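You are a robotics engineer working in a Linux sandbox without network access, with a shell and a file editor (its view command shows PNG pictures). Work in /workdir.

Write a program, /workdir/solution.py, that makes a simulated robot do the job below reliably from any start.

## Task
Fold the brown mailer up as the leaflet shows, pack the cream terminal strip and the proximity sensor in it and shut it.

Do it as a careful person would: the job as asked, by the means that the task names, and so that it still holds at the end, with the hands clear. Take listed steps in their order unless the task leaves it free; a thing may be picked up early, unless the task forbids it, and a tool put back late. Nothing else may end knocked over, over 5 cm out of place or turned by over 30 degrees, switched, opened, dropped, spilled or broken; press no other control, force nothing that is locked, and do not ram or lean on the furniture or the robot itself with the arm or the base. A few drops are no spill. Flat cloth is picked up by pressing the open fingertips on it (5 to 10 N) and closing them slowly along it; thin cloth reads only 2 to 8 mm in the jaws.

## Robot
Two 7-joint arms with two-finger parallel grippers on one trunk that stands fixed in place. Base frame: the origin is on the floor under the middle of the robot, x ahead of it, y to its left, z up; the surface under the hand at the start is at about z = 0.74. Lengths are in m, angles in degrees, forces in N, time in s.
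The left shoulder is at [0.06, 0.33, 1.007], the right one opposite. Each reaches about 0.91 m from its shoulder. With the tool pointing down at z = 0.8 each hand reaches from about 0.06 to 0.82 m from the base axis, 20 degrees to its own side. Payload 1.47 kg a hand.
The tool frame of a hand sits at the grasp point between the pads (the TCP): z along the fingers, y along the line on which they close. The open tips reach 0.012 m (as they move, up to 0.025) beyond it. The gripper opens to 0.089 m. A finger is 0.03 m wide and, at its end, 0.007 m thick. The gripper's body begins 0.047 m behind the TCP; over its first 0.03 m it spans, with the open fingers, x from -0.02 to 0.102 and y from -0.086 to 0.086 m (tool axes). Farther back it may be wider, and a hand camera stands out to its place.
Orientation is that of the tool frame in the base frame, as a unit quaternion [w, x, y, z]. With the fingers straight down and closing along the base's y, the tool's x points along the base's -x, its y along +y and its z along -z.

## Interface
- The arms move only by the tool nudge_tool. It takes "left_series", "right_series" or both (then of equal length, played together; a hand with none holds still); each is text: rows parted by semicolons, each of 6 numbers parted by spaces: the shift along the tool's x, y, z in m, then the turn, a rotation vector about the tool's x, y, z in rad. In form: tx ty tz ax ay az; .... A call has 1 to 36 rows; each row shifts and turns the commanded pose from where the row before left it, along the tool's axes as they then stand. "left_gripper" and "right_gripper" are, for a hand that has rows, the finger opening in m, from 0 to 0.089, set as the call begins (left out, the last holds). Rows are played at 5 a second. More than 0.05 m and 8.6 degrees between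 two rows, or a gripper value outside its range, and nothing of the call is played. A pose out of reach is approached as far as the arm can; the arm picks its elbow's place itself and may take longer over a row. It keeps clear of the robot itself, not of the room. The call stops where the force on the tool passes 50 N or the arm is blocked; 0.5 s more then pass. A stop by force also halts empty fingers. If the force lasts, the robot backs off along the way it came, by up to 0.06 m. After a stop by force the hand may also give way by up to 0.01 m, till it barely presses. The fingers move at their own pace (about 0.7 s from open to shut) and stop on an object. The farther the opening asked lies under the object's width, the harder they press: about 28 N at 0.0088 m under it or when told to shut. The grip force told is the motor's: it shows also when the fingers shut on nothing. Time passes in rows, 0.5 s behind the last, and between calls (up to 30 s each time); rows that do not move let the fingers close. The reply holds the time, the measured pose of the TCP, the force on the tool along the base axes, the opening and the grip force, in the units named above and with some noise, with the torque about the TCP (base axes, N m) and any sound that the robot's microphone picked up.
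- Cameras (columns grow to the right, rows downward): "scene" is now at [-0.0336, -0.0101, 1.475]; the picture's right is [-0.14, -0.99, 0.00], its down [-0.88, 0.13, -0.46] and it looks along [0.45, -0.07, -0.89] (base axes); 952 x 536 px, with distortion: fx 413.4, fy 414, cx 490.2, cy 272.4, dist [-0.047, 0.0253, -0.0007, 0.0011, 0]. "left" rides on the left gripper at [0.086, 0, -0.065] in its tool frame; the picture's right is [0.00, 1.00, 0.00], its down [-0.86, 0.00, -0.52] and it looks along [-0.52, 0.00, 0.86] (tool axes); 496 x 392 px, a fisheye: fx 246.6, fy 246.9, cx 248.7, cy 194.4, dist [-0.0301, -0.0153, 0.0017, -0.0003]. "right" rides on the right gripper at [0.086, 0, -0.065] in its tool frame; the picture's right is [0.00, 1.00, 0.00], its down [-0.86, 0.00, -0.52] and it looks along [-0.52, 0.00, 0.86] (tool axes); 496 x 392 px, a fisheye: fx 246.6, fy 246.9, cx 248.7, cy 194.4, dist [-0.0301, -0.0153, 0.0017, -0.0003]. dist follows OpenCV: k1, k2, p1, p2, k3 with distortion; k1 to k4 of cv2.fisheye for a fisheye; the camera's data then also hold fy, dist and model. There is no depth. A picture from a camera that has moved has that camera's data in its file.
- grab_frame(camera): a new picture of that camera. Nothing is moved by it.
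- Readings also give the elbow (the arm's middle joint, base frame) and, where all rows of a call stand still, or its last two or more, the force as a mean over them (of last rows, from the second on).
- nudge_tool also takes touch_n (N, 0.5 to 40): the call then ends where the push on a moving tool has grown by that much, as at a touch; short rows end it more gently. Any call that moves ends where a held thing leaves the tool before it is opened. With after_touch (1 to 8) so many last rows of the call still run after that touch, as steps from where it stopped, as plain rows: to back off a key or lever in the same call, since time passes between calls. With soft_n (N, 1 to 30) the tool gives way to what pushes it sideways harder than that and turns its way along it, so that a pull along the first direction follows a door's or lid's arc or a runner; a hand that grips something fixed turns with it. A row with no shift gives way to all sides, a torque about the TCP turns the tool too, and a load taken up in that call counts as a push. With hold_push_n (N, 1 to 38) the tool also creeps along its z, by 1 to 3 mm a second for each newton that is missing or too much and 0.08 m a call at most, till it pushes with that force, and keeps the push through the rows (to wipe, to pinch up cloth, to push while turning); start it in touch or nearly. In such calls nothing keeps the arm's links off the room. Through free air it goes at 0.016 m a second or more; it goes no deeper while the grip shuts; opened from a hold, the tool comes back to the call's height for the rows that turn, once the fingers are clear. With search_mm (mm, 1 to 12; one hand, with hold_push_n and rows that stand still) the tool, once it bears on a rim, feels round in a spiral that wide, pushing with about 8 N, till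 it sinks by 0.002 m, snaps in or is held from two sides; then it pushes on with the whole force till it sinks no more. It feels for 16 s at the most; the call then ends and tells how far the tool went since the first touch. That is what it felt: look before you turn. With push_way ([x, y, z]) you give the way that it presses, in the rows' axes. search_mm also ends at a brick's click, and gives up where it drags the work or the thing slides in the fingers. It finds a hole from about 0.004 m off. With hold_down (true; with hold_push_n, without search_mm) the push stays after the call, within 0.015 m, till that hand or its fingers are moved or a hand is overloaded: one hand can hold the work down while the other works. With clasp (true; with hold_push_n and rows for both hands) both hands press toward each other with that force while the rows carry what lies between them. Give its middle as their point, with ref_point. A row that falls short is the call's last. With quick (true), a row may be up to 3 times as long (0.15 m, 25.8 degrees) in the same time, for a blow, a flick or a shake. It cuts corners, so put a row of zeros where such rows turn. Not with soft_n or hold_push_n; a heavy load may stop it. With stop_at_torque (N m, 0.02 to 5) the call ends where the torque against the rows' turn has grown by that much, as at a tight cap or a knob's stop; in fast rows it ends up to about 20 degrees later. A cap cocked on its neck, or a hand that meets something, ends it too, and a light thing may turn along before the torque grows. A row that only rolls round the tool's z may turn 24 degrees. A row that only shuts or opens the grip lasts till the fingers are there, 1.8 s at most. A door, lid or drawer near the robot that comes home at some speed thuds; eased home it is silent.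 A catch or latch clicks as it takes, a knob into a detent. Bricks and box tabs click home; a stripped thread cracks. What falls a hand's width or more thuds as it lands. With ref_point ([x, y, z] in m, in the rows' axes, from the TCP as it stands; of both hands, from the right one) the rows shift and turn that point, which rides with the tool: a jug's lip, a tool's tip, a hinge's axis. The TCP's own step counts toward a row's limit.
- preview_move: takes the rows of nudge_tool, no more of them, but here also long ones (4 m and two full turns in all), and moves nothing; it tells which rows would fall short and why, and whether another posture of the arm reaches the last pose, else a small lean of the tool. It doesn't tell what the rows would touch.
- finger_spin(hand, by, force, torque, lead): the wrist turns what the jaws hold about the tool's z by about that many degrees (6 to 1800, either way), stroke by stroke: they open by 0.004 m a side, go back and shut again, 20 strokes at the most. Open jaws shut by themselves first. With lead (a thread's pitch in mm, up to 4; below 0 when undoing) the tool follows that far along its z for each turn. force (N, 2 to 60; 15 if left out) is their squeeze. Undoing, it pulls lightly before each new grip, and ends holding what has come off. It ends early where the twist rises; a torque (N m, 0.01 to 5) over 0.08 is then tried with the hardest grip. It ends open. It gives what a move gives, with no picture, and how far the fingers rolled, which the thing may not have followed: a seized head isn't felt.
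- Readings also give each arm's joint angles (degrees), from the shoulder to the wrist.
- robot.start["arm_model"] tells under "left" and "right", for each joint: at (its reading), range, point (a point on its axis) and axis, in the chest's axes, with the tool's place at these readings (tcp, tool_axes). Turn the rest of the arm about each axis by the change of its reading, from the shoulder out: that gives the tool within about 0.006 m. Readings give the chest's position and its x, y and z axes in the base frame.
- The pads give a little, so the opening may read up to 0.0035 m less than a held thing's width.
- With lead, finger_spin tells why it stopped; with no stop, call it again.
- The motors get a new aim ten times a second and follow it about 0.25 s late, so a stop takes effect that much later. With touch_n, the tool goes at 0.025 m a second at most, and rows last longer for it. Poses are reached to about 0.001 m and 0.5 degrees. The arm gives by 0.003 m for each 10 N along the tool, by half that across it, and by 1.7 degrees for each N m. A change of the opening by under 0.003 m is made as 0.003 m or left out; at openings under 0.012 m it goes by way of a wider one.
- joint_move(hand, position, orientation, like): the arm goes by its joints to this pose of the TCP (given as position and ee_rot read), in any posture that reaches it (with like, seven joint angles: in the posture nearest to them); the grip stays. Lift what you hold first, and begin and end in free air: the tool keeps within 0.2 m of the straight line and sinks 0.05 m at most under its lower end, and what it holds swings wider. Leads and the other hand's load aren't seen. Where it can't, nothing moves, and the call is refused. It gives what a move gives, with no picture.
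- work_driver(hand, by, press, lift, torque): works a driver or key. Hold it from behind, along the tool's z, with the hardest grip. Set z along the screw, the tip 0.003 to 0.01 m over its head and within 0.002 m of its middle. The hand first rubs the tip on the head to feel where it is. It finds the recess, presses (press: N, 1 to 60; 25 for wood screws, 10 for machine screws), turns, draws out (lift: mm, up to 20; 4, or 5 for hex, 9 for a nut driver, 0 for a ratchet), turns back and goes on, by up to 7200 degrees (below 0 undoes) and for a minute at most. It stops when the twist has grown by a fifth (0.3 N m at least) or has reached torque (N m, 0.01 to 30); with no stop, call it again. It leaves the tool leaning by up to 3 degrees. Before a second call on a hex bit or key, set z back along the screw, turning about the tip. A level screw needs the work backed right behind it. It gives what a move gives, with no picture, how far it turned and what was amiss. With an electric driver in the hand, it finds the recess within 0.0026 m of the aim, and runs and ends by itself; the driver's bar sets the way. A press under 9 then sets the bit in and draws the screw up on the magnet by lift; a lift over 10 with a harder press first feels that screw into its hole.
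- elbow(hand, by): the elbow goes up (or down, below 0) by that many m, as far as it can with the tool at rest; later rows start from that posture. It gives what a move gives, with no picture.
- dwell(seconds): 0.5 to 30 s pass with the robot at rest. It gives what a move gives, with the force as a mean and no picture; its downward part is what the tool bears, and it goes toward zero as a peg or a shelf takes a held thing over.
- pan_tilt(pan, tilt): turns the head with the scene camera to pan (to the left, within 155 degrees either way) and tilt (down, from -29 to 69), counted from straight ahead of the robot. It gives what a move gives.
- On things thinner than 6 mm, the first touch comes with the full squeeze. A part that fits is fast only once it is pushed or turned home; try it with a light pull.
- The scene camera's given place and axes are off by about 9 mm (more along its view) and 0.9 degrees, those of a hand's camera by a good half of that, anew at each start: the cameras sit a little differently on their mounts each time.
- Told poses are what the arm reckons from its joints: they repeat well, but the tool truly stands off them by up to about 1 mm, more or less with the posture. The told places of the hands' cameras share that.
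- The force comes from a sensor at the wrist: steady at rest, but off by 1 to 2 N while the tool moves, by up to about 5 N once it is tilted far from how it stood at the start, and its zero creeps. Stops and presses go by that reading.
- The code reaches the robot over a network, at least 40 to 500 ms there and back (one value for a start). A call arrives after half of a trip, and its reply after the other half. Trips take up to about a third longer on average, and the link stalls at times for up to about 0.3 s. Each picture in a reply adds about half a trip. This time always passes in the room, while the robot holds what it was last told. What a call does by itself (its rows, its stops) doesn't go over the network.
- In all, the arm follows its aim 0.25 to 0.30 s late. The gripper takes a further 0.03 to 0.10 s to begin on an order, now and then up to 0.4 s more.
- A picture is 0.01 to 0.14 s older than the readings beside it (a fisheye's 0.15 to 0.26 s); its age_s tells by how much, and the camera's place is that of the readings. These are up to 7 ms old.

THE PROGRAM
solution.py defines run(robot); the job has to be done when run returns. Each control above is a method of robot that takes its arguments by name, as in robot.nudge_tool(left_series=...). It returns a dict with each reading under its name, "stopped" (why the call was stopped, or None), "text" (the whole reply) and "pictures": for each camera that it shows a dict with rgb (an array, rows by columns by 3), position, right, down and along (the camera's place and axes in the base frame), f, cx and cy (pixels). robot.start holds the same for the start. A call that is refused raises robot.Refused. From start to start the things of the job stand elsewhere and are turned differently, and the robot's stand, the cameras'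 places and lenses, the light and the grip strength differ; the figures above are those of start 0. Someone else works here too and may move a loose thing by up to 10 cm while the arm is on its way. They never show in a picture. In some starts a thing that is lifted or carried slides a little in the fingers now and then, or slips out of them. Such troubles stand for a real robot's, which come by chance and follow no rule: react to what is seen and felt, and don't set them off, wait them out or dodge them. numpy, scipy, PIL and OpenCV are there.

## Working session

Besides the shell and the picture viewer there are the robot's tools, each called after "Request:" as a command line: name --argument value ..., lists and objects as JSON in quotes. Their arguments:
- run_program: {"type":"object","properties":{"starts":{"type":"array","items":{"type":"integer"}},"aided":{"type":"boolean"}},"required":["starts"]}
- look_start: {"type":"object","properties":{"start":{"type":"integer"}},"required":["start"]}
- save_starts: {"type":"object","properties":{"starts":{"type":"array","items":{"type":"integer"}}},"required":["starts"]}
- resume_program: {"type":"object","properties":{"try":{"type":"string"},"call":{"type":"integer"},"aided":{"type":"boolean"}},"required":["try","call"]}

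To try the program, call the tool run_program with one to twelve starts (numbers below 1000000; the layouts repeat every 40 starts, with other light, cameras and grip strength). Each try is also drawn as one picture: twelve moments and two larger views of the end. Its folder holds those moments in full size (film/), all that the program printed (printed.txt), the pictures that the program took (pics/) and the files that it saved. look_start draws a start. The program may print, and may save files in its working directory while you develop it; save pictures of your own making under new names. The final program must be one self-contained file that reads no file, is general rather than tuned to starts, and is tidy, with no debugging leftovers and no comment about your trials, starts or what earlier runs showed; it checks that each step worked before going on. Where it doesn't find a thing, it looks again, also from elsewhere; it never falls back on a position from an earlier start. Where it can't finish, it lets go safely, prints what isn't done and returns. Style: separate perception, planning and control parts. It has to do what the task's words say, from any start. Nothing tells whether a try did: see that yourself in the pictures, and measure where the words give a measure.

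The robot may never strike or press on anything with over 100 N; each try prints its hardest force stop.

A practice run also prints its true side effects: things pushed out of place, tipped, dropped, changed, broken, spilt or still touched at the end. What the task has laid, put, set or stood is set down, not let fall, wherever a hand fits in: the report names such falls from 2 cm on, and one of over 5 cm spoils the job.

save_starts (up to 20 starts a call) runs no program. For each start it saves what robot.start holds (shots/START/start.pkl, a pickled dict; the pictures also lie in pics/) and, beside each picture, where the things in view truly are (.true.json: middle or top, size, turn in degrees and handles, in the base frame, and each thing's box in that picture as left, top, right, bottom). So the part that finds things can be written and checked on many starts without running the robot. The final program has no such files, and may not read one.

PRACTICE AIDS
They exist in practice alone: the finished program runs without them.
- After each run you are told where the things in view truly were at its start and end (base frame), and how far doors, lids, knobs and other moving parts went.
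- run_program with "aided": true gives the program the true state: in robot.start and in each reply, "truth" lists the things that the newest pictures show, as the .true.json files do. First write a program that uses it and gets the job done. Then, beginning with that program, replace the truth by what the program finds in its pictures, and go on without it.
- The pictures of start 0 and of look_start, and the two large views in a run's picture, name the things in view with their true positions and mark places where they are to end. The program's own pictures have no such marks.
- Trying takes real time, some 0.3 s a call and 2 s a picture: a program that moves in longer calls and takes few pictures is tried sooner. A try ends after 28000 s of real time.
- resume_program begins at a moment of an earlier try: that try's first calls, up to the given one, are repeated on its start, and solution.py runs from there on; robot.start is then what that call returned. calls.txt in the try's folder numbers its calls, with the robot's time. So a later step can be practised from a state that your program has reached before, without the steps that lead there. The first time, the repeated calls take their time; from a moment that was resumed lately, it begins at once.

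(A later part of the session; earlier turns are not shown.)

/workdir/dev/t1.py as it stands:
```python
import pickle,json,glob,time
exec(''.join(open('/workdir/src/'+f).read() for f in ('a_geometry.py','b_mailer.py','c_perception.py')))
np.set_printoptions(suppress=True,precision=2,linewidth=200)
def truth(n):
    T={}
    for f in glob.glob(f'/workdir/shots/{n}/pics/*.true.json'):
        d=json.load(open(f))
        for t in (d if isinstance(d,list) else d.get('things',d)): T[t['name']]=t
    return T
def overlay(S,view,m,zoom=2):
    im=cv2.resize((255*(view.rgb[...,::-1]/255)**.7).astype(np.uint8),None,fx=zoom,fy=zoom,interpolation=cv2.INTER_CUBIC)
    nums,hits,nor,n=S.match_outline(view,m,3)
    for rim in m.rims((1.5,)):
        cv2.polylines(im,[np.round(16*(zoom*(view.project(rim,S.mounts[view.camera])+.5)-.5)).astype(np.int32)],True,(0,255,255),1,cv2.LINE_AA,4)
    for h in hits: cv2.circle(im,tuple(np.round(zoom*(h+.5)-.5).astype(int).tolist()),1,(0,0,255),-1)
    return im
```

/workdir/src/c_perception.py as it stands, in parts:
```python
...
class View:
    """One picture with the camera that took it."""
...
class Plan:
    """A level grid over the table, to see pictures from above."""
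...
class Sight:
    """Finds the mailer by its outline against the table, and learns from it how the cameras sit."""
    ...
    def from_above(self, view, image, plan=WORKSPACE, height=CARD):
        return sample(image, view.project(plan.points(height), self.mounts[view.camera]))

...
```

```bash
cd /workdir; for r in 020 021 022 025 026 027 032 035; do echo "#### $r"; grep -v "^   [lr] err" runs/${r}_start6/printed.txt | cut -c1-200 | head -45; done
```

```text
#### 020
held     p[97.8 10.6  8.6] f[-2.  -1.  25.2] c[0. 0. 2.] y-3 t0 
seat     p[-118.3   27.1    0.7] f[-5.   1.   1.2] c[0. 0. 2.] y-3 t0 
up 10    p[-115.5   27.    28.9] f[-5.4  2.4 -0.1] c[1.  0.1 9. ] y-3 t8 F=3.7 B=8.0
up 24    p[-103.    26.7   70.7] f[-5.3  2.5  0.4] c[ 4.   0.2 22. ] y-3 t21 F=7.1 B=20.5
up 38    p[-80.6  26.8 108.1] f[-5.6  2.1  2.6] c[11.   0.6 34. ] y-3 t35 F=7.8 B=34.4
up 52    p[-50.1  26.  139.3] f[-4.   2.1  2.9] c[20.  0. 44.] y-3 t49 F=7.8 B=48.5 lo=1.8 ro=1.9
up 66    p[-13.4  25.2 161.3] f[-3.2  1.9  3.9] c[31.   0.6 52. ] y-3 t63 F=7.7 B=62.4 lo=2.2 ro=2.3
back     p[-63.6  26.4 127.8] f[ 0.3  0.1 -0.1] c[ 5.   0.3 24. ] y-3 t24 B=23.4 lo=1.7 ro=1.7
free     p[-84.1  26.6 132.7] f[0.2 0.4 0. ] c[ 5.   0.3 24. ] y-3 t24 B=23.4 lo=1.7 ro=1.7
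 t=None ([0.39, -0.051, 0.764], -93.0, 24) F=1 B=23 lfe=0 rfe=0 lbe=0 rbe=0 lo=2 ro=2 lid=0 lw=0 rw=0 tuck=-0
behind   p[-90.3  35.2  74.2] f[ 0.4 -0.3  0.2] c[ 5.   0.3 24. ] y-3 t24 B=23.4 lo=1.7
push 50  p[-56.7  35.7 114.8] f[ 0.1  0.3 -0.1] c[ 5.   0.3 24. ] y-3 t24 B=23.4 lo=1.7 ro=1.7
push 70  p[ -4.3  35.4 146.5] f[ 0.2  0.7 -0.4] c[ 5.   0.3 24. ] y-3 t24 B=23.4 lo=1.7 ro=1.7
push 90  p[ 54.8  35.2 160. ] f[-0.2 -0.1 -0.3] c[ 5.   0.3 24. ] y-3 t24 B=23.4 lo=1.7 ro=1.7
push 100 p[ 85.2  35.6 158.6] f[-0.2  0.5 -0.1] c[ 5.   0.3 24. ] y-3 t24 B=23.4 lo=1.7 ro=1.7
push 112 p[119.8  35.6 149.9] f[0.3 0.4 0.1] c[ 5.   0.3 24. ] y-3 t24 B=23.4 lo=1.7 ro=1.7
back 100 p[ 84.7  35.3 160.5] f[ 0.5  0.5 -0.2] c[ 5.   0.3 24. ] y-3 t24 B=23.4 lo=1.7 ro=1.7
back 90  p[ 54.   35.4 162.3] f[ 0.4  0.3 -0.2] c[ 5.   0.3 24. ] y-3 t24 B=23.4 lo=1.7 ro=1.7
back 80  p[ 24.   35.1 160.1] f[ 0.2 -0.1 -0.1] c[ 5.   0.3 24. ] y-3 t24 B=23.4 lo=1.7 ro=1.7
later    p[ 24.3  35.1 160.1] f[ 0.3  0.  -0.2] c[ 5.   0.3 24. ] y-3 t24 B=23.4 lo=1.7 ro=1.7
#### 021
behind B=23.4 F=1.0 f[-0.1  0.3] | 
55 B=51.4 F=2.3 f[-1.7  0.5] | mid B=40.3 F=2.3 f[-0.1 -0.1] | back B=25.4 F=1.4 f[0.2 0.3] | 24.5
70 B=66.3 F=3.6 f[-1.7  0.4] | mid B=52.8 F=3.6 f[ 0.  -0.2] | back B=28.9 F=1.4 f[0.2 0. ] | 27.3
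70 B=66.4 F=3.2 f[-1.2  0.9] | 70 B=66.5 F=3.2 f[-1.1  0.5] | mid B=53.2 F=3.1 f[-0.5  0.1] | back B=34.5 F=1.4 f[0.2 0.2] | 33.1
90 B=87.9 F=2.9 f[-1.1  0.1] | mid B=70.0 F=2.9 f[-0.3 -0.3] | back B=39.5 F=1.4 f[0.1 0.3] | 38.2
110 B=107.9 F=7.5 f[-2.8  1.2] | mid B=87.9 F=2.9 f[-0.4  0.2] | back B=52.6 F=1.4 f[0.5 0.4] | 51.1
110 B=108.1 F=7.6 f[-3.   1.5] | 110 B=108.2 F=7.6 f[-2.9  1.5] | mid B=88.1 F=2.5 f[0.1 0.3] | back B=63.8 F=1.4 f[0.2 0.4] | 62.4
110 B=108.2 F=7.5 f[-3.1  1.1] | mid B=88.2 F=2.5 f[-0.1  0.1] | back B=63.8 F=1.4 f[0.1 0.5] | 62.5
#### 022
over     p[-10.7  38.9 130.9] f[0.2 0.2 0.6] c[30.   0.6 52. ] y-3 t62 B=61.6
pinch 0.0032 p[-10.1  39.4 131. ] f[ 0.5 -0.3  0.4] c[31.   0.6 52. ] y-3 t63 B=62.2
alone    p[ -9.8  39.1 131. ] f[-0.   0.9  1.2] c[31.1 -0.4 52. ] y-3 t62 B=61.9
45 65    p[-36.5  39.1 113.4] f[-1.1  1.2  5.3] c[16.  -0.2 43. ] y-3 t47 F=16.9 B=53.3
[-0.16, -0.27, 0.02]
30 70    p[-52.9  39.3  90.1] f[-0.8 -0.5  3.7] c[ 7.  -0.6 31. ] y-4 t31 F=38.4 B=53.2
[0.04, -0.23, -0.05]
15 80    p[-58.   39.3  63.2] f[-0.6  0.1  2.1] c[ 2.  -0.9 16. ] y-4 t15 F=64.1 B=53.2
[-0.23, -0.21, -0.04]
0 90     p[-56.8  39.3  34. ] f[0.9 0.6 1.7] c[0. 0. 2.] y-3 t0 F=89.5 B=53.3
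[-0.01, -0.12, 0.07]
0 110    p[-45.6  39.6  32.1] f[-0.3  1.4  5.1] c[-1.  -0.1  2. ] y-3 t0 F=110.0 B=53.6
[0.19, 0.01, 0.01]
0 90     p[-57.6  38.8  34. ] f[0.2 0.8 4.3] c[-0.9 -1.1  2. ] y-3 t0 F=89.6 B=53.8
[0.23, -0.15, 0.08]
0 70     p[-67.8  38.3  31.9] f[ 1.4 -0.1  5.5] c[ 0.1 -1.   2. ] y-3 t0 F=69.5 B=53.8
[0.12, -0.15, -0.03]
0 60     p[-73.4  38.7  29.4] f[-0.3 -0.8  4.9] c[-0.9 -1.1  2. ] y-4 t0 F=59.8 B=53.6
[0.2, -0.05, 0.0]
open     p[-73.3  39.   28.6] f[-0.1 -0.2  0.6] c[-0.9 -1.1  1. ] y-4 t0 F=55.5 B=53.6
 t=None ([0.384, -0.052, 0.741], -94.0, 0) F=56 B=54 lfe=-0 rfe=0 rbe=0 lo=0 lt=-0 rt=-0 li=-0 ri=-0 rw=0 tuck=-0
#### 025
locate [384.3 -51.5] -3.5 4 F=55.5 B=53.6
held     p[  -0.4 -142.4   10.5] f[-2.9  0.9 25.8] c[-0.4  0.5  2. ] y-4 t0 F=55.5 B=53.6
front    p[-22.8 -17.9  33.2] f[-4.9  1.2  6.1] c[0.6 0.6 1. ] y-4 t0 F=138.4 B=53.6 lfe=-3.8 rfe=-4.3
w        p[-22.3 -17.8  32.9] f[-3.8  0.5  5.2] c[ 0.7 -0.4  1. ] y-4 t0 F=139.2 B=53.6 lfe=-6.4 rfe=-6.4
rest     p[-74.8 -17.3  99.6] f[ 0.2  0.2 -0.3] c[ 0.7 -0.4  2. ] y-4 t0 F=82.8 B=53.6
locate [385.  -51.6] -3.6 5 F=82.8 B=53.6
edge     p[ 30.4   0.1 200.2] f[0.4 0.4 0.2] c[ 0.  -0.4  2. ] y-4 t0 F=82.8 B=97.3 lid=4.3
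mid      p[ 32.1  -0.4 119.8] f[ 1.4  0.4 -0.2] c[ 0.  -0.4  2. ] y-4 t0 F=82.8 B=102.5 lid=4.5
low      p[50.4  0.6 54.2] f[1.7 0.2 1.1] c[ 0.  -0.4  1. ] y-4 t0 F=82.8 B=104.0 lid=1.9
top      p[21.   0.8 39.9] f[ 5.3 -0.6  3.6] c[-1.  -0.5  1. ] y-3 t0 F=82.8 B=137.5 lbe=-2.5 rbe=-3.3 lid=1.7
w        p[19.8  0.7 39.1] f[ 3.5 -0.2  3.2] c[-1.  -0.5  1. ] y-3 t0 F=82.8 B=139.1 lbe=-6.7 rbe=-6.7 lid=1.7
rest     p[84.7  0.  80.1] f[ 0.3  0.2 -0.9] c[-1.  -0.5  2. ] y-3 t0 F=82.8 B=80.9
locate [383.1 -52.7] -3.3 4 F=82.7 B=80.7
pinch    p[-59.2  26.8  32.6] f[ 0.2 -0.1  0.3] c[ 1.9 -0.2  2. ] y-3 t0 F=82.6 B=79.6
hold     p[-55.2  25.7  32.5] f[-0.7  0.8  5.3] c[ 1.9 -0.2  2. ] y-3 t0 F=89.9 B=78.6
   ! right hand out of reach, approached as far as the arm can: row 5 (row 5: the arm would meet the robot's body; short by 0.03 m and 0.0 degrees)
behind   p[ -89.8 -119.    38. ] f[-0.4 -1.   0.4] c[ 1.9 -0.2  2. ] y-3 t0 F=89.9 B=77.2
ear 45   p[ -45.3 -128.5   38.2] f[-2.  -0.9 -0.5] c[2.9 0.9 2. ] y-3 t0 F=89.8 B=76.9 rfe=29.8
ear 90   p[ -22.9 -105.2   37.4] f[-0.6 -1.7 -0.3] c[ 1.9 -0.2  2. ] y-3 t0 F=89.8 B=76.7 rfe=88.5
ear 140  p[-26.2 -70.9  37.6] f[ 0.4 -1.2 -0.4] c[ 1.9 -0.2  2. ] y-3 t0 F=89.8 B=76.5 rfe=143.6
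w        p[-26.3 -70.9  37.6] f[ 0.1 -1.2 -0.2] c[ 1.9 -0.2  2. ] y-3 t0 F=89.8 B=76.5 rfe=143.6
rest     p[ -39.  -125.4   37.8] f[-0.3 -0.5  0. ] c[ 1.9 -0.2  2. ] y-3 t0 F=89.9 B=76.5 rfe=85.6
behind   p[  86.3 -123.7   41.7] f[ 3.2 -9.3  9.8] c[0.8 1.8 2. ] y-3 t0 F=90.3 B=72.2 rfe=85.6 rbe=-1.7
ear 45   p[  41.3 -132.2   39. ] f[ 5.4 -5.8  4.1] c[-0.1 -0.3  2. ] y-4 t0 F=90.2 B=112.5 rfe=85.6 rbe=8.6 ro=-2.0 lid=-4.2
ear 90   p[  25.8 -116.3   42.9] f[  9.  -21.8  13. ] c[-2.2  1.6  4. ] y-4 t2 F=91.1 B=127.7 rfe=85.6 rbe=11.0 lo=1.7 ro=-6.7 rt=5.2 lid=-25.8
   ! stopped in row 9 (right hand): the force on the tool passed its limit at 54 N (the readings are from after the stop); the commanded pose is now the measured one
ear 140  p[ 32.2 -99.   46.9] f[-0.3 -4.   6.6] c[-1.1 16.7  4. ] y-3 t1 F=89.5 B=125.1 rfe=85.6 rbe=9.8 ro=-5.4 rt=3.8 lid=-20.7 rw=4.4
w        p[ 32.6 -99.1  46.6] f[ 1.2 -4.3  5.6] c[-1.1 16.7  4. ] y-3 t1 F=89.5 B=125.1 rfe=85.6 rbe=8.9 ro=-4.8 rt=3.4 lid=-20.8 rw=3.9
   ! stopped in row 3 (right hand): the force on the tool passed its limit at 71 N (the readings are from after the stop); the commanded pose is now the measured one
rest     p[ 34.2 -91.3  45.9] f[ 0.5 -3.9  8.5] c[ 0.5 23.8  4. ] y-2 t1 F=89.9 B=126.8 rfe=85.6 rbe=8.9 ro=-5.1 rt=3.7 lid=-23.7
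locate [387.4 -30.8] -1.6 4 F=88.5 B=119.6 rfe=85.6 lid=-12.0
#### 026
locate [384.6 -53. ] -3.3 5 F=89.9 B=78.5
carried  p[-57.3  26.8  32.6] f[0.1 0.2 0. ] c[-1.  1.  2.] y0 t0 F=89.9 B=77.8
locate [469.2 -39.2] 0.0 5 F=89.9 B=77.8
behind   p[ -85.9 -117.3   17.2] f[-0.5 -0.6  0.1] c[ 0.8 -0.8  2. ] y0 t0 F=89.8 B=77.1
ear 45   p[ -40.6 -127.5   17.5] f[-1.9 -1.1 -0.2] c[1.8 0.2 2. ] y1 t0 F=89.6 B=76.7 rfe=37.1
ear 90   p[ -18.2 -104.3   17.3] f[-0.7 -1.8 -0.4] c[0.8 0.2 2. ] y0 t0 F=89.8 B=76.4 rfe=90.4
ear 148  p[-26.3 -64.2  17.2] f[ 0.2 -1.1 -0.3] c[-0.2 -0.8  2. ] y0 t0 F=89.9 B=76.2 rfe=148.3
w        p[-26.  -64.4  17.4] f[ 0.6 -1.  -0.5] c[-0.2 -0.8  2. ] y0 t0 F=89.9 B=76.1 rfe=147.9
rest     p[ -35.  -125.2   18.1] f[-0.1 -0.3 -0.4] c[ 0.8 -0.8  2. ] y0 t0 F=89.8 B=75.8 rfe=88.1
behind   p[  87.5 -126.6   25.7] f[ 0.6 -0.5  1.7] c[-0.2  0.2  2. ] y0 t0 F=90.0 B=74.4 rfe=88.1
ear 45   p[  84.  -125.5   26.7] f[ 0.7 -1.4  3. ] c[-0.2  0.2  2. ] y0 t0 F=90.1 B=75.6 rfe=88.1
Traceback (most recent call last):
  File "solution.py", line 319, in run
    fold_ear(g, M, -s, 1, 148)
    ~~~~~~~~^^^^^^^^^^^^^^^^^^
  File "solution.py", line 298, in fold_ear
    g.play({A: [pt(a) for a in lin(a0, a1, 6)]}, touch_n=12); note(g, M, 'ear %d' % a1, A); a0 = a1
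    ~~~~~~^^^^^^^^^^^^^^^^^^^^^^^^^^^^^^^^^^^^^^^^^^^^^^^^^^
  File "solution.py", line 104, in play
    rep = s.take(s.r.nudge_tool(**a, **kw))
                 ~~~~~~~~~~~~~~^^^^^^^^^^^
Refused: row 1 steps farther than a row can; nothing moved
#### 027
locate [469.2 -39.8] 0.0 5 F=89.8 B=77.7
behind   p[  87.4 -112.2   21.6] f[-1.2 -0.9 -0.2] c[-0.2 -0.2  2. ] y0 t0 F=89.9 B=77.2 rbe=4.4
ear      p[ 36.5 -71.6  33.6] f[-2.  -2.1  0.1] c[0.8 0.8 2. ] y1 t0 F=89.5 B=73.7 rbe=135.0
w        p[ 36.6 -71.9  33.6] f[-1.9 -1.7  0.1] c[0.8 0.8 2. ] y0 t0 F=89.6 B=68.3 rbe=132.3
rest     p[  38.9 -112.4   33.2] f[-1.7 -0.8 -0.4] c[-0.2 -0.2  2. ] y0 t0 F=89.8 B=68.1 rbe=78.0
behind   p[ -83.9 -111.6   28.1] f[-1.4 -0.9 -0.5] c[-0.2 -0.2  2. ] y0 t0 F=89.7 B=68.4 rbe=78.0
ear      p[-26.9 -73.   28.5] f[-0.4 -1.9 -0.4] c[-0.2 -0.2  2. ] y0 t0 F=89.8 B=68.8 rfe=147.7 rbe=77.9
w        p[-26.8 -73.1  28.5] f[-0.3 -1.5 -0.1] c[-0.2 -0.2  2. ] y0 t0 F=89.9 B=68.8 rfe=147.6 rbe=77.9
rest     p[ -31.  -108.4   27.3] f[-1.2 -0.5 -0.6] c[-0.2 -0.2  2. ] y0 t0 F=89.7 B=68.9 rfe=88.1 rbe=77.9
rolled   p[-55.9  36.2  49.5] f[ 0.6 -0.2  3.5] c[ 0.8  6.8 23. ] y0 t9 F=89.6 B=69.2 rfe=88.1 rbe=77.9 lo=2.4 lt=5.4
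under    p[  -5.  -193.6   45.2] f[-1.6 -1.1 -0.6] c[ 0.8  6.8 23. ] y0 t9 F=89.7 B=69.2 rfe=88.1 rbe=77.9 lo=2.4 ro=5.4 lt=5.2 rt=2.5 ri=2.1
back     p[  -4.3 -194.3   45.4] f[-1.6 -1.8 -1.1] c[1.8 1.8 4. ] y0 t1 F=90.0 B=69.2 rfe=88.0 rbe=77.9 ro=26.0 rt=7.6 ri=6.6
arc      p[  -4.6 -172.2   77.2] f[-0.8 -0.9 -1.3] c[1.8 0.8 3. ] y0 t1 F=89.9 B=69.2 rfe=88.0 rbe=77.9 ro=44.9 rt=7.2 ri=6.3
arc      p[  -4.7 -140.    96.3] f[-1.  -1.5 -0.9] c[1.8 0.8 3. ] y0 t1 F=89.9 B=69.2 rfe=88.0 rbe=78.0 ro=63.8 rt=6.8 ri=6.0
arc      p[ -4.9 -92.3 103.7] f[-0.4 -1.6 -0.8] c[1.8 0.8 3. ] y0 t1 F=90.0 B=69.2 rfe=89.5 rbe=89.4 ro=89.8 rt=6.1 ri=5.4
arc      p[ -4.3 -54.1  88.7] f[-0.9 -2.4  1.3] c[0.8 1.8 3. ] y0 t1 F=90.0 B=69.2 rfe=90.1 rbe=96.7 ro=90.4 rt=50.0 ri=12.6
open     p[ -4.  -64.6  83.7] f[-0.5 -0.2  2.9] c[0.8 0.8 3. ] y0 t1 F=90.0 B=69.2 rfe=89.1 rbe=87.3 ro=84.7 rt=60.3 ri=11.4
open     p[ -4.4 -74.5  71.8] f[-0.3 -0.2  2.2] c[0.8 0.8 3. ] y0 t1 F=89.9 B=69.2 rfe=89.3 rbe=93.6 ro=87.6 rt=61.8 ri=12.1
roll 60  p[ -4.5 -69.3  55. ] f[ 0.3 -1.1  2. ] c[0.8 0.8 3. ] y0 t1 F=90.0 B=69.4 rfe=89.5 rbe=97.8 ro=89.4 rt=60.8 ri=31.5
roll 60  p[ -4.4 -67.4  40.9] f[-0.3 -1.1  2.5] c[0.8 0.8 3. ] y0 t1 F=90.0 B=69.4 rfe=90.0 rbe=97.5 ro=90.4 rt=50.8 ri=58.2
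roll 51  p[ -5.4 -71.2  35.1] f[-1.4  0.4  3.5] c[0.8 0.8 2. ] y0 t1 F=90.0 B=69.3 rfe=89.7 rbe=94.0 ro=90.2 rt=43.3 ri=81.5
roll 39  p[ -4.9 -75.8  32.6] f[-6.1  0.7 14.1] c[ 0.8 -0.2  2. ] y0 t0 F=89.8 B=69.3 rfe=89.5 rbe=89.6 ro=89.1 rt=36.1 ri=101.3
roll 35  p[ -4.7 -78.5  31.6] f[-6.5  6.7 15.3] c[ 0.8 -1.2  2. ] y0 t0 F=89.7 B=69.5 rfe=89.5 rbe=89.3 ro=89.6 rt=32.0 ri=111.4
roll 35  p[ -4.5 -80.6  31.5] f[-4.9 12.  13.3] c[ 1.8 -3.2  2. ] y0 t0 F=89.4 B=69.7 rfe=89.5 rbe=89.3 ro=89.6 rt=32.1 ri=111.2
w        p[ -4.5 -81.   31.5] f[-4.5 11.2 13.4] c[ 1.8 -3.2  2. ] y0 t0 F=89.3 B=70.1 rfe=89.5 rbe=89.3 ro=89.5 rt=32.1 ri=111.4
open     p[ -5.7 -76.5  33.2] f[-0.6  1.6  2.1] c[ 0.8 -0.2  2. ] y0 t0 F=89.9 B=70.5 rfe=89.5 rbe=89.2 ro=89.3 rt=30.9 ri=108.9
   ! stopped in row 3 (right hand): the held thing left the tool; the commanded pose is now the measured one
away     p[ -4.7 -89.9 103.5] f[-0.5  0.2  0.2] c[ 1.8 -0.2  4. ] y0 t1 F=89.9 B=70.6 rfe=88.1 rbe=78.1 ro=50.9 rt=30.4 ri=64.5
locate [470.2 -40. ] 0.0 5 F=89.8 B=70.6 rfe=88.1 rbe=78.0 ro=50.9 rt=30.4 ri=64.4
#### 032
locate [469.3 -39.8] 0.1 4 F=89.8 B=77.7 rfe=88.0 rbe=77.9
held     p[   0.2 -135.     4.7] f[-1.2  0.5 10.7] c[-0.3  0.8  2. ] y0 t0 F=89.9 B=77.2 rfe=88.0 rbe=77.9
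free     p[-56.6  26.6  92.9] f[-0.1  0.1  0.2] c[-0.3  0.8  1. ] y0 t0 F=83.0 B=77.2 rfe=88.0 rbe=77.9
pinch    p[104.2  40.1 195.9] f[ 0.3  0.1 -0.4] c[-0.3  0.8  2. ] y0 t0 F=83.0 B=75.8 rfe=88.0 rbe=77.9
upright  p[ 56.1  39.6 202. ] f[0.3 0.5 0.1] c[-0.3  0.8  2. ] y0 t0 F=83.0 B=89.7 rfe=88.0 rbe=77.9
press    p[ 56.7  40.3 201.6] f[0.6 1.1 1.2] c[-0.3  0.8  2. ] y0 t0 F=83.0 B=89.6 rfe=88.0 rbe=77.9
rolled   p[ 58.3  84.7 218. ] f[ 0.3 -5.1 19. ] c[-1.3  4.8 31. ] y0 t12 B=88.4 rfe=88.0 rbe=77.9
under    p[  -6.7 -195.    39.2] f[-1.6 -0.3 -0.4] c[-1.3  4.8 31. ] y0 t12 F=82.9 B=88.4 rfe=88.0 rbe=77.9
back     p[ 58.6  40.  203.7] f[0.3 3.4 7.2] c[-4.3  4.8  4. ] y0 t1 F=82.9 B=87.8 rfe=88.0 rbe=78.0 ro=21.2 rt=8.4 ri=7.5 tuck=1.6
arc      p[  -6.8 -172.3   71.5] f[-1.3 -1.4 -0.5] c[-4.3  3.8  3. ] y1 t1 F=82.9 B=86.1 rfe=88.0 rbe=81.3 ro=41.3 rt=8.1 ri=7.2 lid=2.5 tuck=1.6
arc      p[  -6.1 -140.6   90.4] f[-1.1 -1.4  0.1] c[-4.3  3.8  3. ] y0 t1 F=82.9 B=86.2 rfe=88.0 rbe=85.3 ro=60.8 rt=7.5 ri=6.7 lid=2.5
arc      p[ -6.7 -94.4  97.4] f[-1.1 -1.2 -0.4] c[-4.3  3.8  3. ] y0 t1 F=82.9 B=86.3 rfe=89.4 rbe=89.5 ro=89.5 rt=4.9 ri=4.2 lid=2.5
arc      p[ -6.3 -55.3  82.2] f[-0.8 -2.2  1.8] c[-4.3  3.8  3. ] y0 t1 F=82.9 B=86.4 rfe=90.1 rbe=90.0 ro=90.4 rt=62.3 ri=10.8 lid=2.7
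arc      p[ -5.6 -46.8  64.7] f[-0.5 -1.3  2.8] c[-4.3  3.8  3. ] y0 t1 F=83.1 B=86.5 rfe=90.0 rbe=90.0 ro=90.4 rt=82.9 ri=18.1 lid=2.6
w        p[ -6.1 -47.1  64.4] f[-0.8 -1.   1.9] c[-4.3  2.8  3. ] y0 t1 F=84.0 B=86.5 rfe=90.0 rbe=89.9 ro=90.4 rt=87.4 ri=13.9 lid=2.5
open     p[ -6.1 -60.7  63.4] f[-0.7  1.3  2.9] c[-5.3 -2.2  1. ] y1 t0 F=84.5 B=86.6 rfe=89.0 rbe=89.1 ro=87.0 rt=92.0 ri=13.3 lid=2.4
open     p[ -4.5 -69.4  55.9] f[-0.5  5.1  7.7] c[-5.3 -1.2  1. ] y1 t0 F=84.3 B=86.5 rfe=86.9 rbe=87.5 ro=75.0 rt=89.2 ri=14.7 lid=2.3
roll 65  p[ -3.3 -66.5  40.6] f[ 0.   3.6 11.3] c[-5.3 -1.2  1. ] y1 t0 F=84.8 B=86.8 rfe=87.3 rbe=87.8 ro=76.5 rt=67.9 ri=46.7 lid=2.2
roll 57  p[ -3.9 -67.   33.8] f[ 0.1  7.3 12.7] c[-5.3 -3.2  1. ] y1 t0 F=85.1 B=87.1 rfe=88.0 rbe=88.4 ro=80.6 rt=35.4 ri=90.0 lid=2.3
roll 54  p[ -3.6 -69.3  30.3] f[-0.9 11.7 20.9] c[-5.3 -4.2  1. ] y1 t0 F=85.2 B=87.2 rfe=88.6 rbe=88.8 ro=84.0 rt=13.5 ri=116.0 lid=2.5
roll 52  p[ -3.6 -74.4  27. ] f[ 0.6 17.  13.1] c[-5.3 -7.2  2. ] y1 t0 F=85.5 B=87.3 rfe=88.8 rbe=89.0 ro=85.6 rt=14.4 ri=119.4 lid=2.5
roll 52  p[ -4.  -76.6  26.6] f[ 0.7 21.  13.9] c[ -6.3 -10.2   2. ] y1 t0 F=85.5 B=87.3 rfe=88.8 rbe=89.0 ro=85.5 rt=18.5 ri=116.0 lid=2.5
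w 52.0   p[ -3.9 -76.5  26.2] f[ 0.7 21.3 13. ] c[ -6.3 -10.2   2. ] y1 t0 F=85.6 B=87.4 rfe=88.8 rbe=88.9 ro=85.2 rt=25.1 ri=110.0 lid=2.4
open     p[ -2.9 -69.   31. ] f[-1.2  6.9  4.2] c[-5.3 -8.2  3. ] y2 t1 F=85.6 B=87.4 rfe=88.6 rbe=88.8 ro=84.1 rt=34.7 ri=98.1 tuck=1.8
   ! stopped in row 2 (right hand): the held thing left the tool; the commanded pose is now the measured one
open     p[ 54.8  34.9 201.2] f[ 0.5  0.6 -0.2] c[ -3.3 -19.2   2. ] y1 t0 F=83.6 B=83.6 rfe=89.1 rbe=89.1 ro=87.6 rt=65.1 ri=83.8
locate [465.9 -74.7] 1.4 4 F=83.6 B=83.5 rfe=89.0 rbe=89.0 ro=87.3 rt=61.1 ri=85.3
#### 035
locate [466.4 -41.9] 0.2 4 F=87.8 B=89.0 rfe=89.5 rbe=89.5 ro=89.6 rt=80.5 ri=98.8 lid=1.6
pinch    p[-57.9 -25.7  31.1] f[-0.  -0.2  0.1] c[-1.4 -0.1  2. ] y0 t0 F=87.9 B=89.1 rfe=89.5 rbe=89.5 ro=89.6 rt=80.5 ri=98.8
hold     p[-57.2 -25.5  31.4] f[-1.1 -0.2  0.3] c[-0.4 -0.1  2. ] y0 t0 F=88.8 B=89.1 rfe=89.5 rbe=89.5 ro=89.6 rt=80.5 ri=98.8
free     p[ 26.2 239.5 240.8] f[0.3 0.7 0. ] c[-1.4 -0.1  2. ] y0 t0 F=89.1 B=89.1 rfe=89.5 rbe=89.5 ro=89.6 rt=80.5 ri=98.8
behind   p[ 84.9 112.5  26.9] f[-0.1  0.6  0.2] c[-1.4 -0.1  2. ] y0 t0 F=89.1 B=89.1 rfe=89.5 rbe=89.5 ro=89.6 rt=80.5 ri=98.8
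ear      p[30.4 71.8 28.7] f[-0.6  2.4  0. ] c[-0.4 -1.1  2. ] y0 t0 F=89.4 B=89.3 rfe=89.5 lbe=145.4 rbe=89.5 ro=89.6 rt=80.5 ri=98.8
w        p[30.5 71.9 28.7] f[-1.2  1.6  0.1] c[-0.4 -1.1  2. ] y0 t0 F=89.4 B=89.3 rfe=89.5 lbe=147.1 rbe=89.5 ro=89.6 rt=80.5 ri=98.8
rest     p[ 34.1 111.8  28.3] f[-0.1  0.7  0.3] c[-0.4 -0.1  2. ] y0 t0 F=89.3 rfe=89.5 lbe=87.8 rbe=89.5 ro=89.6 rt=80.5 ri=98.8
behind   p[-83.7 111.3  27.4] f[0.2 0.7 0.3] c[-0.4 -0.1  2. ] y0 t0 F=89.3 B=89.3 rfe=89.5 lbe=87.7 rbe=89.5 ro=89.6 rt=80.5 ri=98.8
ear      p[-27.9  72.2  28.4] f[ 0.4  2.  -0.3] c[-1.4 -0.1  2. ] y0 t0 F=89.3 lfe=145.7 rfe=89.5 lbe=87.7 rbe=89.5 ro=89.6 rt=80.5 ri=98.8
w        p[-27.6  72.3  28.5] f[0.5 1.5 0.3] c[-1.4 -0.1  2. ] y0 t0 F=89.3 lfe=145.1 rfe=89.5 lbe=87.7 rbe=89.5 ro=89.6 rt=80.5 ri=98.8
rest     p[-31.6 108.3  27.7] f[-0.2  0.7 -0.1] c[-0.4 -0.1  2. ] y0 t0 F=89.3 lfe=86.2 rfe=89.5 lbe=87.7 rbe=89.5 ro=89.6 rt=80.5 ri=98.8
rolled   p[-57.8 -31.6  42.6] f[-0.4 -0.1 -1. ] c[-1.4 -1.1 18. ] y0 t10 F=89.3 B=89.3 lfe=86.2 rfe=89.5 rbe=89.5 ro=89.6 rt=80.5 ri=98.8
back     p[-56.6 -25.5  31.5] f[-0.1 -0.5  0.6] c[-0.4 -0.1  2. ] y0 t0 F=89.3 B=89.3 lfe=86.2 rfe=89.5 lbe=87.7 rbe=89.5 lo=24.5 ro=89.6 lt=7.4 rt=80.5 li=6.5 ri=98.8
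arc      p[ -4.5 140.4  98.3] f[ 0.3  1.2 -0.2] c[-0.4 -0.1  2. ] y0 t0 F=89.3 lfe=87.3 rfe=89.5 lbe=87.7 rbe=89.5 lo=62.9 ro=89.6 lt=6.8 rt=80.5 li=6.1 ri=98.8
flat     p[-4.3 69.1 55.6] f[-0.3  0.8  1.4] c[-0.4 -0.1  2. ] y0 t0 F=89.1 lfe=90.0 rfe=89.5 lbe=90.0 rbe=89.5 lo=90.4 ro=89.6 lt=79.7 rt=80.5 li=9.9 ri=98.8
w        p[-4.3 69.1 55. ] f[0.5 0.5 1.1] c[-0.4 -0.1  2. ] y0 t0 F=89.1 lfe=89.7 rfe=89.5 lbe=89.7 rbe=89.5 lo=90.2 ro=89.6 lt=81.9 rt=80.5 li=8.3 ri=98.8
roll 60  p[-4.2 67.7 40. ] f[0.1 0.4 1.5] c[-0.4 -0.1  2. ] y0 t0 F=89.1 B=89.3 lfe=89.8 rfe=89.5 lbe=89.8 lo=90.3 ro=89.6 lt=98.5 rt=80.5 li=8.2 ri=98.8
roll 50  p[-5.1 71.4 34. ] f[-1.2 -0.7  2.1] c[-0.4 -0.1  2. ] y0 t0 F=89.1 B=89.3 lfe=89.7 rfe=89.5 lbe=89.7 lo=90.2 ro=89.6 lt=99.3 rt=80.5 li=23.2 ri=98.8
roll 35  p[-4.8 78.3 26.6] f[-0.5 -0.7  1.7] c[-0.4 -0.1  2. ] y0 t0 F=89.1 B=89.3 lfe=89.8 rfe=89.5 lbe=89.8 lo=90.3 ro=89.6 lt=99.2 rt=80.5 li=46.3 ri=98.8
roll 25  p[-4.1 82.5 25.1] f[-1.1 -2.2  8.8] c[-0.4 -0.1  2. ] y0 t0 F=89.1 B=89.3 lfe=89.7 rfe=89.5 lbe=89.7 lo=90.2 ro=89.6 lt=99.0 rt=80.5 li=60.3 ri=98.8
roll 23  p[-4.5 85.3 25.4] f[-0.5 -4.8  6.7] c[-0.4  0.9  1. ] y0 t0 F=89.1 lfe=89.4 rfe=89.5 lbe=89.5 rbe=89.5 lo=89.1 ro=89.6 lt=94.9 rt=80.5 li=67.2 ri=98.8
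sq 18.7  p[-4.4 85.8 25.9] f[0.  1.6 2.8] c[-0.4 -0.1  2. ] y0 t0 F=89.1 lfe=89.4 rfe=89.5 lbe=89.4 rbe=89.5 lo=89.0 ro=89.6 lt=82.2 rt=80.5 li=85.3 ri=98.8
sq 13.2  p[-4.2 86.9 25.3] f[ 0.1  3.6 -0.1] c[-0.4 -2.1  2. ] y0 t0 F=89.2 lfe=89.5 rfe=89.5 lbe=89.5 rbe=89.5 lo=89.6 ro=89.6 lt=70.7 rt=80.5 li=104.2 ri=98.8
open     p[-4.5 85.3 25.4] f[0.3 0.3 0. ] c[-0.4 -0.1  2. ] y0 t0 F=89.1 lfe=89.5 rfe=89.5 lbe=89.5 rbe=89.5 lo=89.6 ro=89.6 lt=79.5 rt=80.5 li=99.8 ri=98.8
above    p[-0.2 89.4 85.6] f[0.3 0.5 0.1] c[-0.4 -0.1  2. ] y0 t0 F=89.1 lfe=89.5 rfe=89.5 lbe=89.5 rbe=89.5 lo=89.6 ro=89.6 lt=80.2 rt=80.5 li=99.0 ri=98.8
   ! heard: click, click
top      p[ 0.5 88.1 68.1] f[-5.8  0.6 16. ] c[-0.4 -0.1  2. ] y0 t0 F=89.1 lfe=89.7 rfe=89.5 lbe=89.7 rbe=89.5 lo=90.2 ro=89.6 lt=80.3 rt=80.5 li=99.0 ri=98.8
away     p[  0.9  89.8 100.4] f[ 0.6 -0.1 -0.1] c[-1.4 -0.1  2. ] y0 t0 F=89.1 lfe=89.5 rfe=89.5 lbe=89.5 rbe=89.5 lo=89.6 ro=89.6 lt=80.3 rt=80.5 li=98.9 ri=98.8
locate [465.7 -42. ] 0.0 3 lfe=89.5 rfe=89.5 lbe=89.5 lo=89.6 ro=89.6 lt=80.3 rt=80.5 li=98.9 ri=98.8
[114.7, 57.6, -89.6, 123.8, 63.5, 62.6, 175.0]
```

View /workdir/runs/022_start6/film.png

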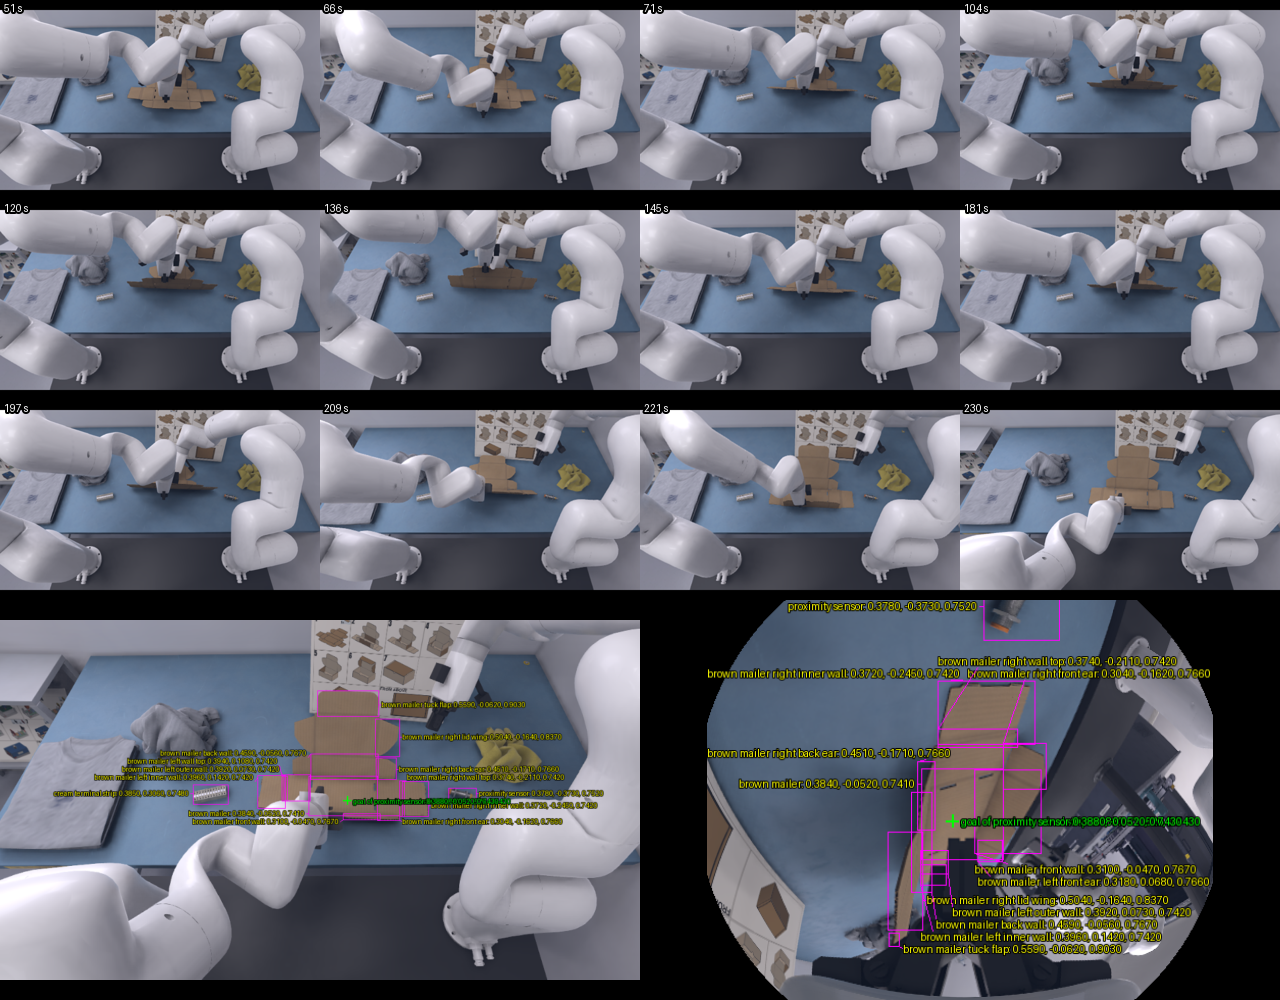

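```bash
cd /workdir; sed -i 's/np.array(v).round(3).tolist()/np.array(v,float).round(3).tolist()/' /tmp/a.py; python3 /tmp/a.py
```

```text
dict_keys(['stopped', 'text', 'time_s', 'left_position', 'left_ee_rot', 'left_wrist_force', 'left_wrist_torque', 'left_opening', 'left_finger_force', 'left_joint angles', 'left_elbow', 'right_position', 'right_ee_rot', 'right_wrist_force', 'right_wrist_torque', 'right_opening', 'right_finger_force', 'right_joint angles', 'right_elbow', 'chest position', 'chest axes', 'head pan, tilt', 'pictures', 'arm_model'])
{'at': [38.02, -20.43, -15.29, 121.31, -5.37, 78.51, -155.22], 'range': [[-175.0, 175.0], [-116.0, 118.0], [-175.0, 175.0], [-3.0, 181.0], [-175.0, 175.0], [-95.0, 178.0], [-175.0, 175.0]], 'point': [[0.06, 0.33, 0.0], [0.06, 0.33, 0.0], [-0.021, 0.393, 0.275], [0.025, 0.375, 0.292], [0.347, 0.234, 0.3], [0.347, 0.234, 0.3], [0.416, 0.203, 0.203]], 'axis': [[0.0, 0.0, -1.0], [0.616, 0.788, 0.0], [0.275, -0.215, -0.937], [0.4, 0.912, -0.092], [-0.89, 0.41, 0.199], [0.418, 0.908, -0.0], [0.0, 0.0, 1.0]], 'slides': [0.0, 0.0, 0.0, 0.0, 0.0, 0.0, 0.0], 'tcp': [0.416, 0.203, 0.053], 'tool_axes': [[-1.0, -0.001, 0.0], [-0.001, 1.0, -0.0], [-0.0, -0.0, -1.0]]}
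{'at': [-21.69, 15.05, 45.59, 102.17, -11.55, 67.66, -152.74], 'range': [[-175.0, 175.0], [-116.0, 118.0], [-175.0, 175.0], [-3.0, 181.0], [-175.0, 175.0], [-95.0, 178.0], [-175.0, 175.0]], 'point': [[0.06, -0.33, 0.0], [0.06, -0.33, 0.0], [0.131, -0.358, 0.283], [0.178, -0.336, 0.273], [0.492, -0.191, 0.213], [0.492, -0.191, 0.213], [0.559, -0.156, 0.116]], 'axis': [[0.0, 0.0, 1.0], [0.37, 0.929, 0.0], [0.241, -0.096, 0.966], [-0.382, 0.905, 0.186], [0.821, 0.425, -0.381], [-0.46, 0.888, 0.0], [-0.001, -0.0, -1.0]], 'slides': [0.0, 0.0, 0.0, 0.0, 0.0, 0.0, 0.0], 'tcp': [0.559, -0.156, -0.034], 'tool_axes': [[-1.0, -0.002, 0.001], [-0.002, 1.0, -0.0], [-0.001, -0.0, -1.0]]}
Counter({'brown mailer': 40, 'cream terminal strip': 40, 'brown mailer inside': 40, 'proximity sensor': 40, 'brown mailer left outer wall': 39, 'brown mailer left wall top': 38, 'brown mailer left inner wall': 37, 'brown mailer right wall top': 35, 'brown mailer right outer wall': 35, 'brown mailer right back ear': 34, 'brown mailer right inner wall': 34, 'brown mailer left back ear': 34, 'brown mailer back wall': 31, 'brown mailer left front ear': 27, 'brown mailer right front ear': 25, 'brown mailer left lid wing': 21, 'brown mailer front wall': 21, 'brown mailer right lid wing': 20, 'brown mailer lid': 19, 'brown mailer tuck flap': 13, 'yellow cloth': 9, 'mailer leaflet': 1, 'grey t-shirt': 1})
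{'name': 'cream terminal strip', 'centre': [0.364, 0.309, 0.748], 'size': [0.088, 0.03, 0.016], 'yaw': 150.0, 'tilt': 0, 'foot_top_z': [0.74, 0.756], 'box': [290, 54, 345, 114]}
{'name': 'proximity sensor', 'centre': [0.378, -0.31, 0.752], 'size': [0.071, 0.028, 0.024], 'yaw': -98.0, 'tilt': 0, 'foot_top_z': [0.74, 0.764], 'box': [14, 114, 36, 135]}
[(0, [-8.3, 62.9]), (4, [-3.7, 50.1]), (8, [-16.1, 61.4]), (12, [-3.9, 55.8]), (16, [4.4, 50.3]), (20, [-8.1, 60.8]), (24, [-1.4, 56.5]), (28, [1.0, 61.6]), (32, [-7.5, 62.6]), (36, [-8.1, 60.8])]
```

```bash
cd /workdir; cat > /tmp/a.py <<'E'
exec(open('/workdir/dev/t1.py').read())
P=Plan(-200,-1100,290,440,5.0)
ims=[]
for n in (0,4,6,8,11,13,16,20,29,30,31,35):
    st=pickle.load(open(f'shots/{n}/start.pkl','rb'))
    S=Sight(); v=View('scene',st['pictures']['scene'])
    im=S.from_above(v,v.rgb,P,0)
    im=(255*(np.clip(im,0,255)/255)**.6).astype(np.uint8)[...,::-1].copy()
    for y in range(-1000,1001,250): cv2.line(im,(int((y+1100)/5),0),(int((y+1100)/5),290),(0,255,255) if y==0 else (0,140,140),1)
    for x in range(0,1201,250): cv2.line(im,(0,int((x+200)/5)),(440,int((x+200)/5)),(0,140,140),1)
    im=im[::-1,::-1].copy()
    cv2.putText(im,str(n),(5,20),0,.7,(0,0,255),2); ims.append(im)
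cv2.imwrite('v/top.png',np.vstack([np.hstack(ims[i:i+3]) for i in range(0,12,3)]))
E
python3 /tmp/a.py
```

```text
(no output)
```

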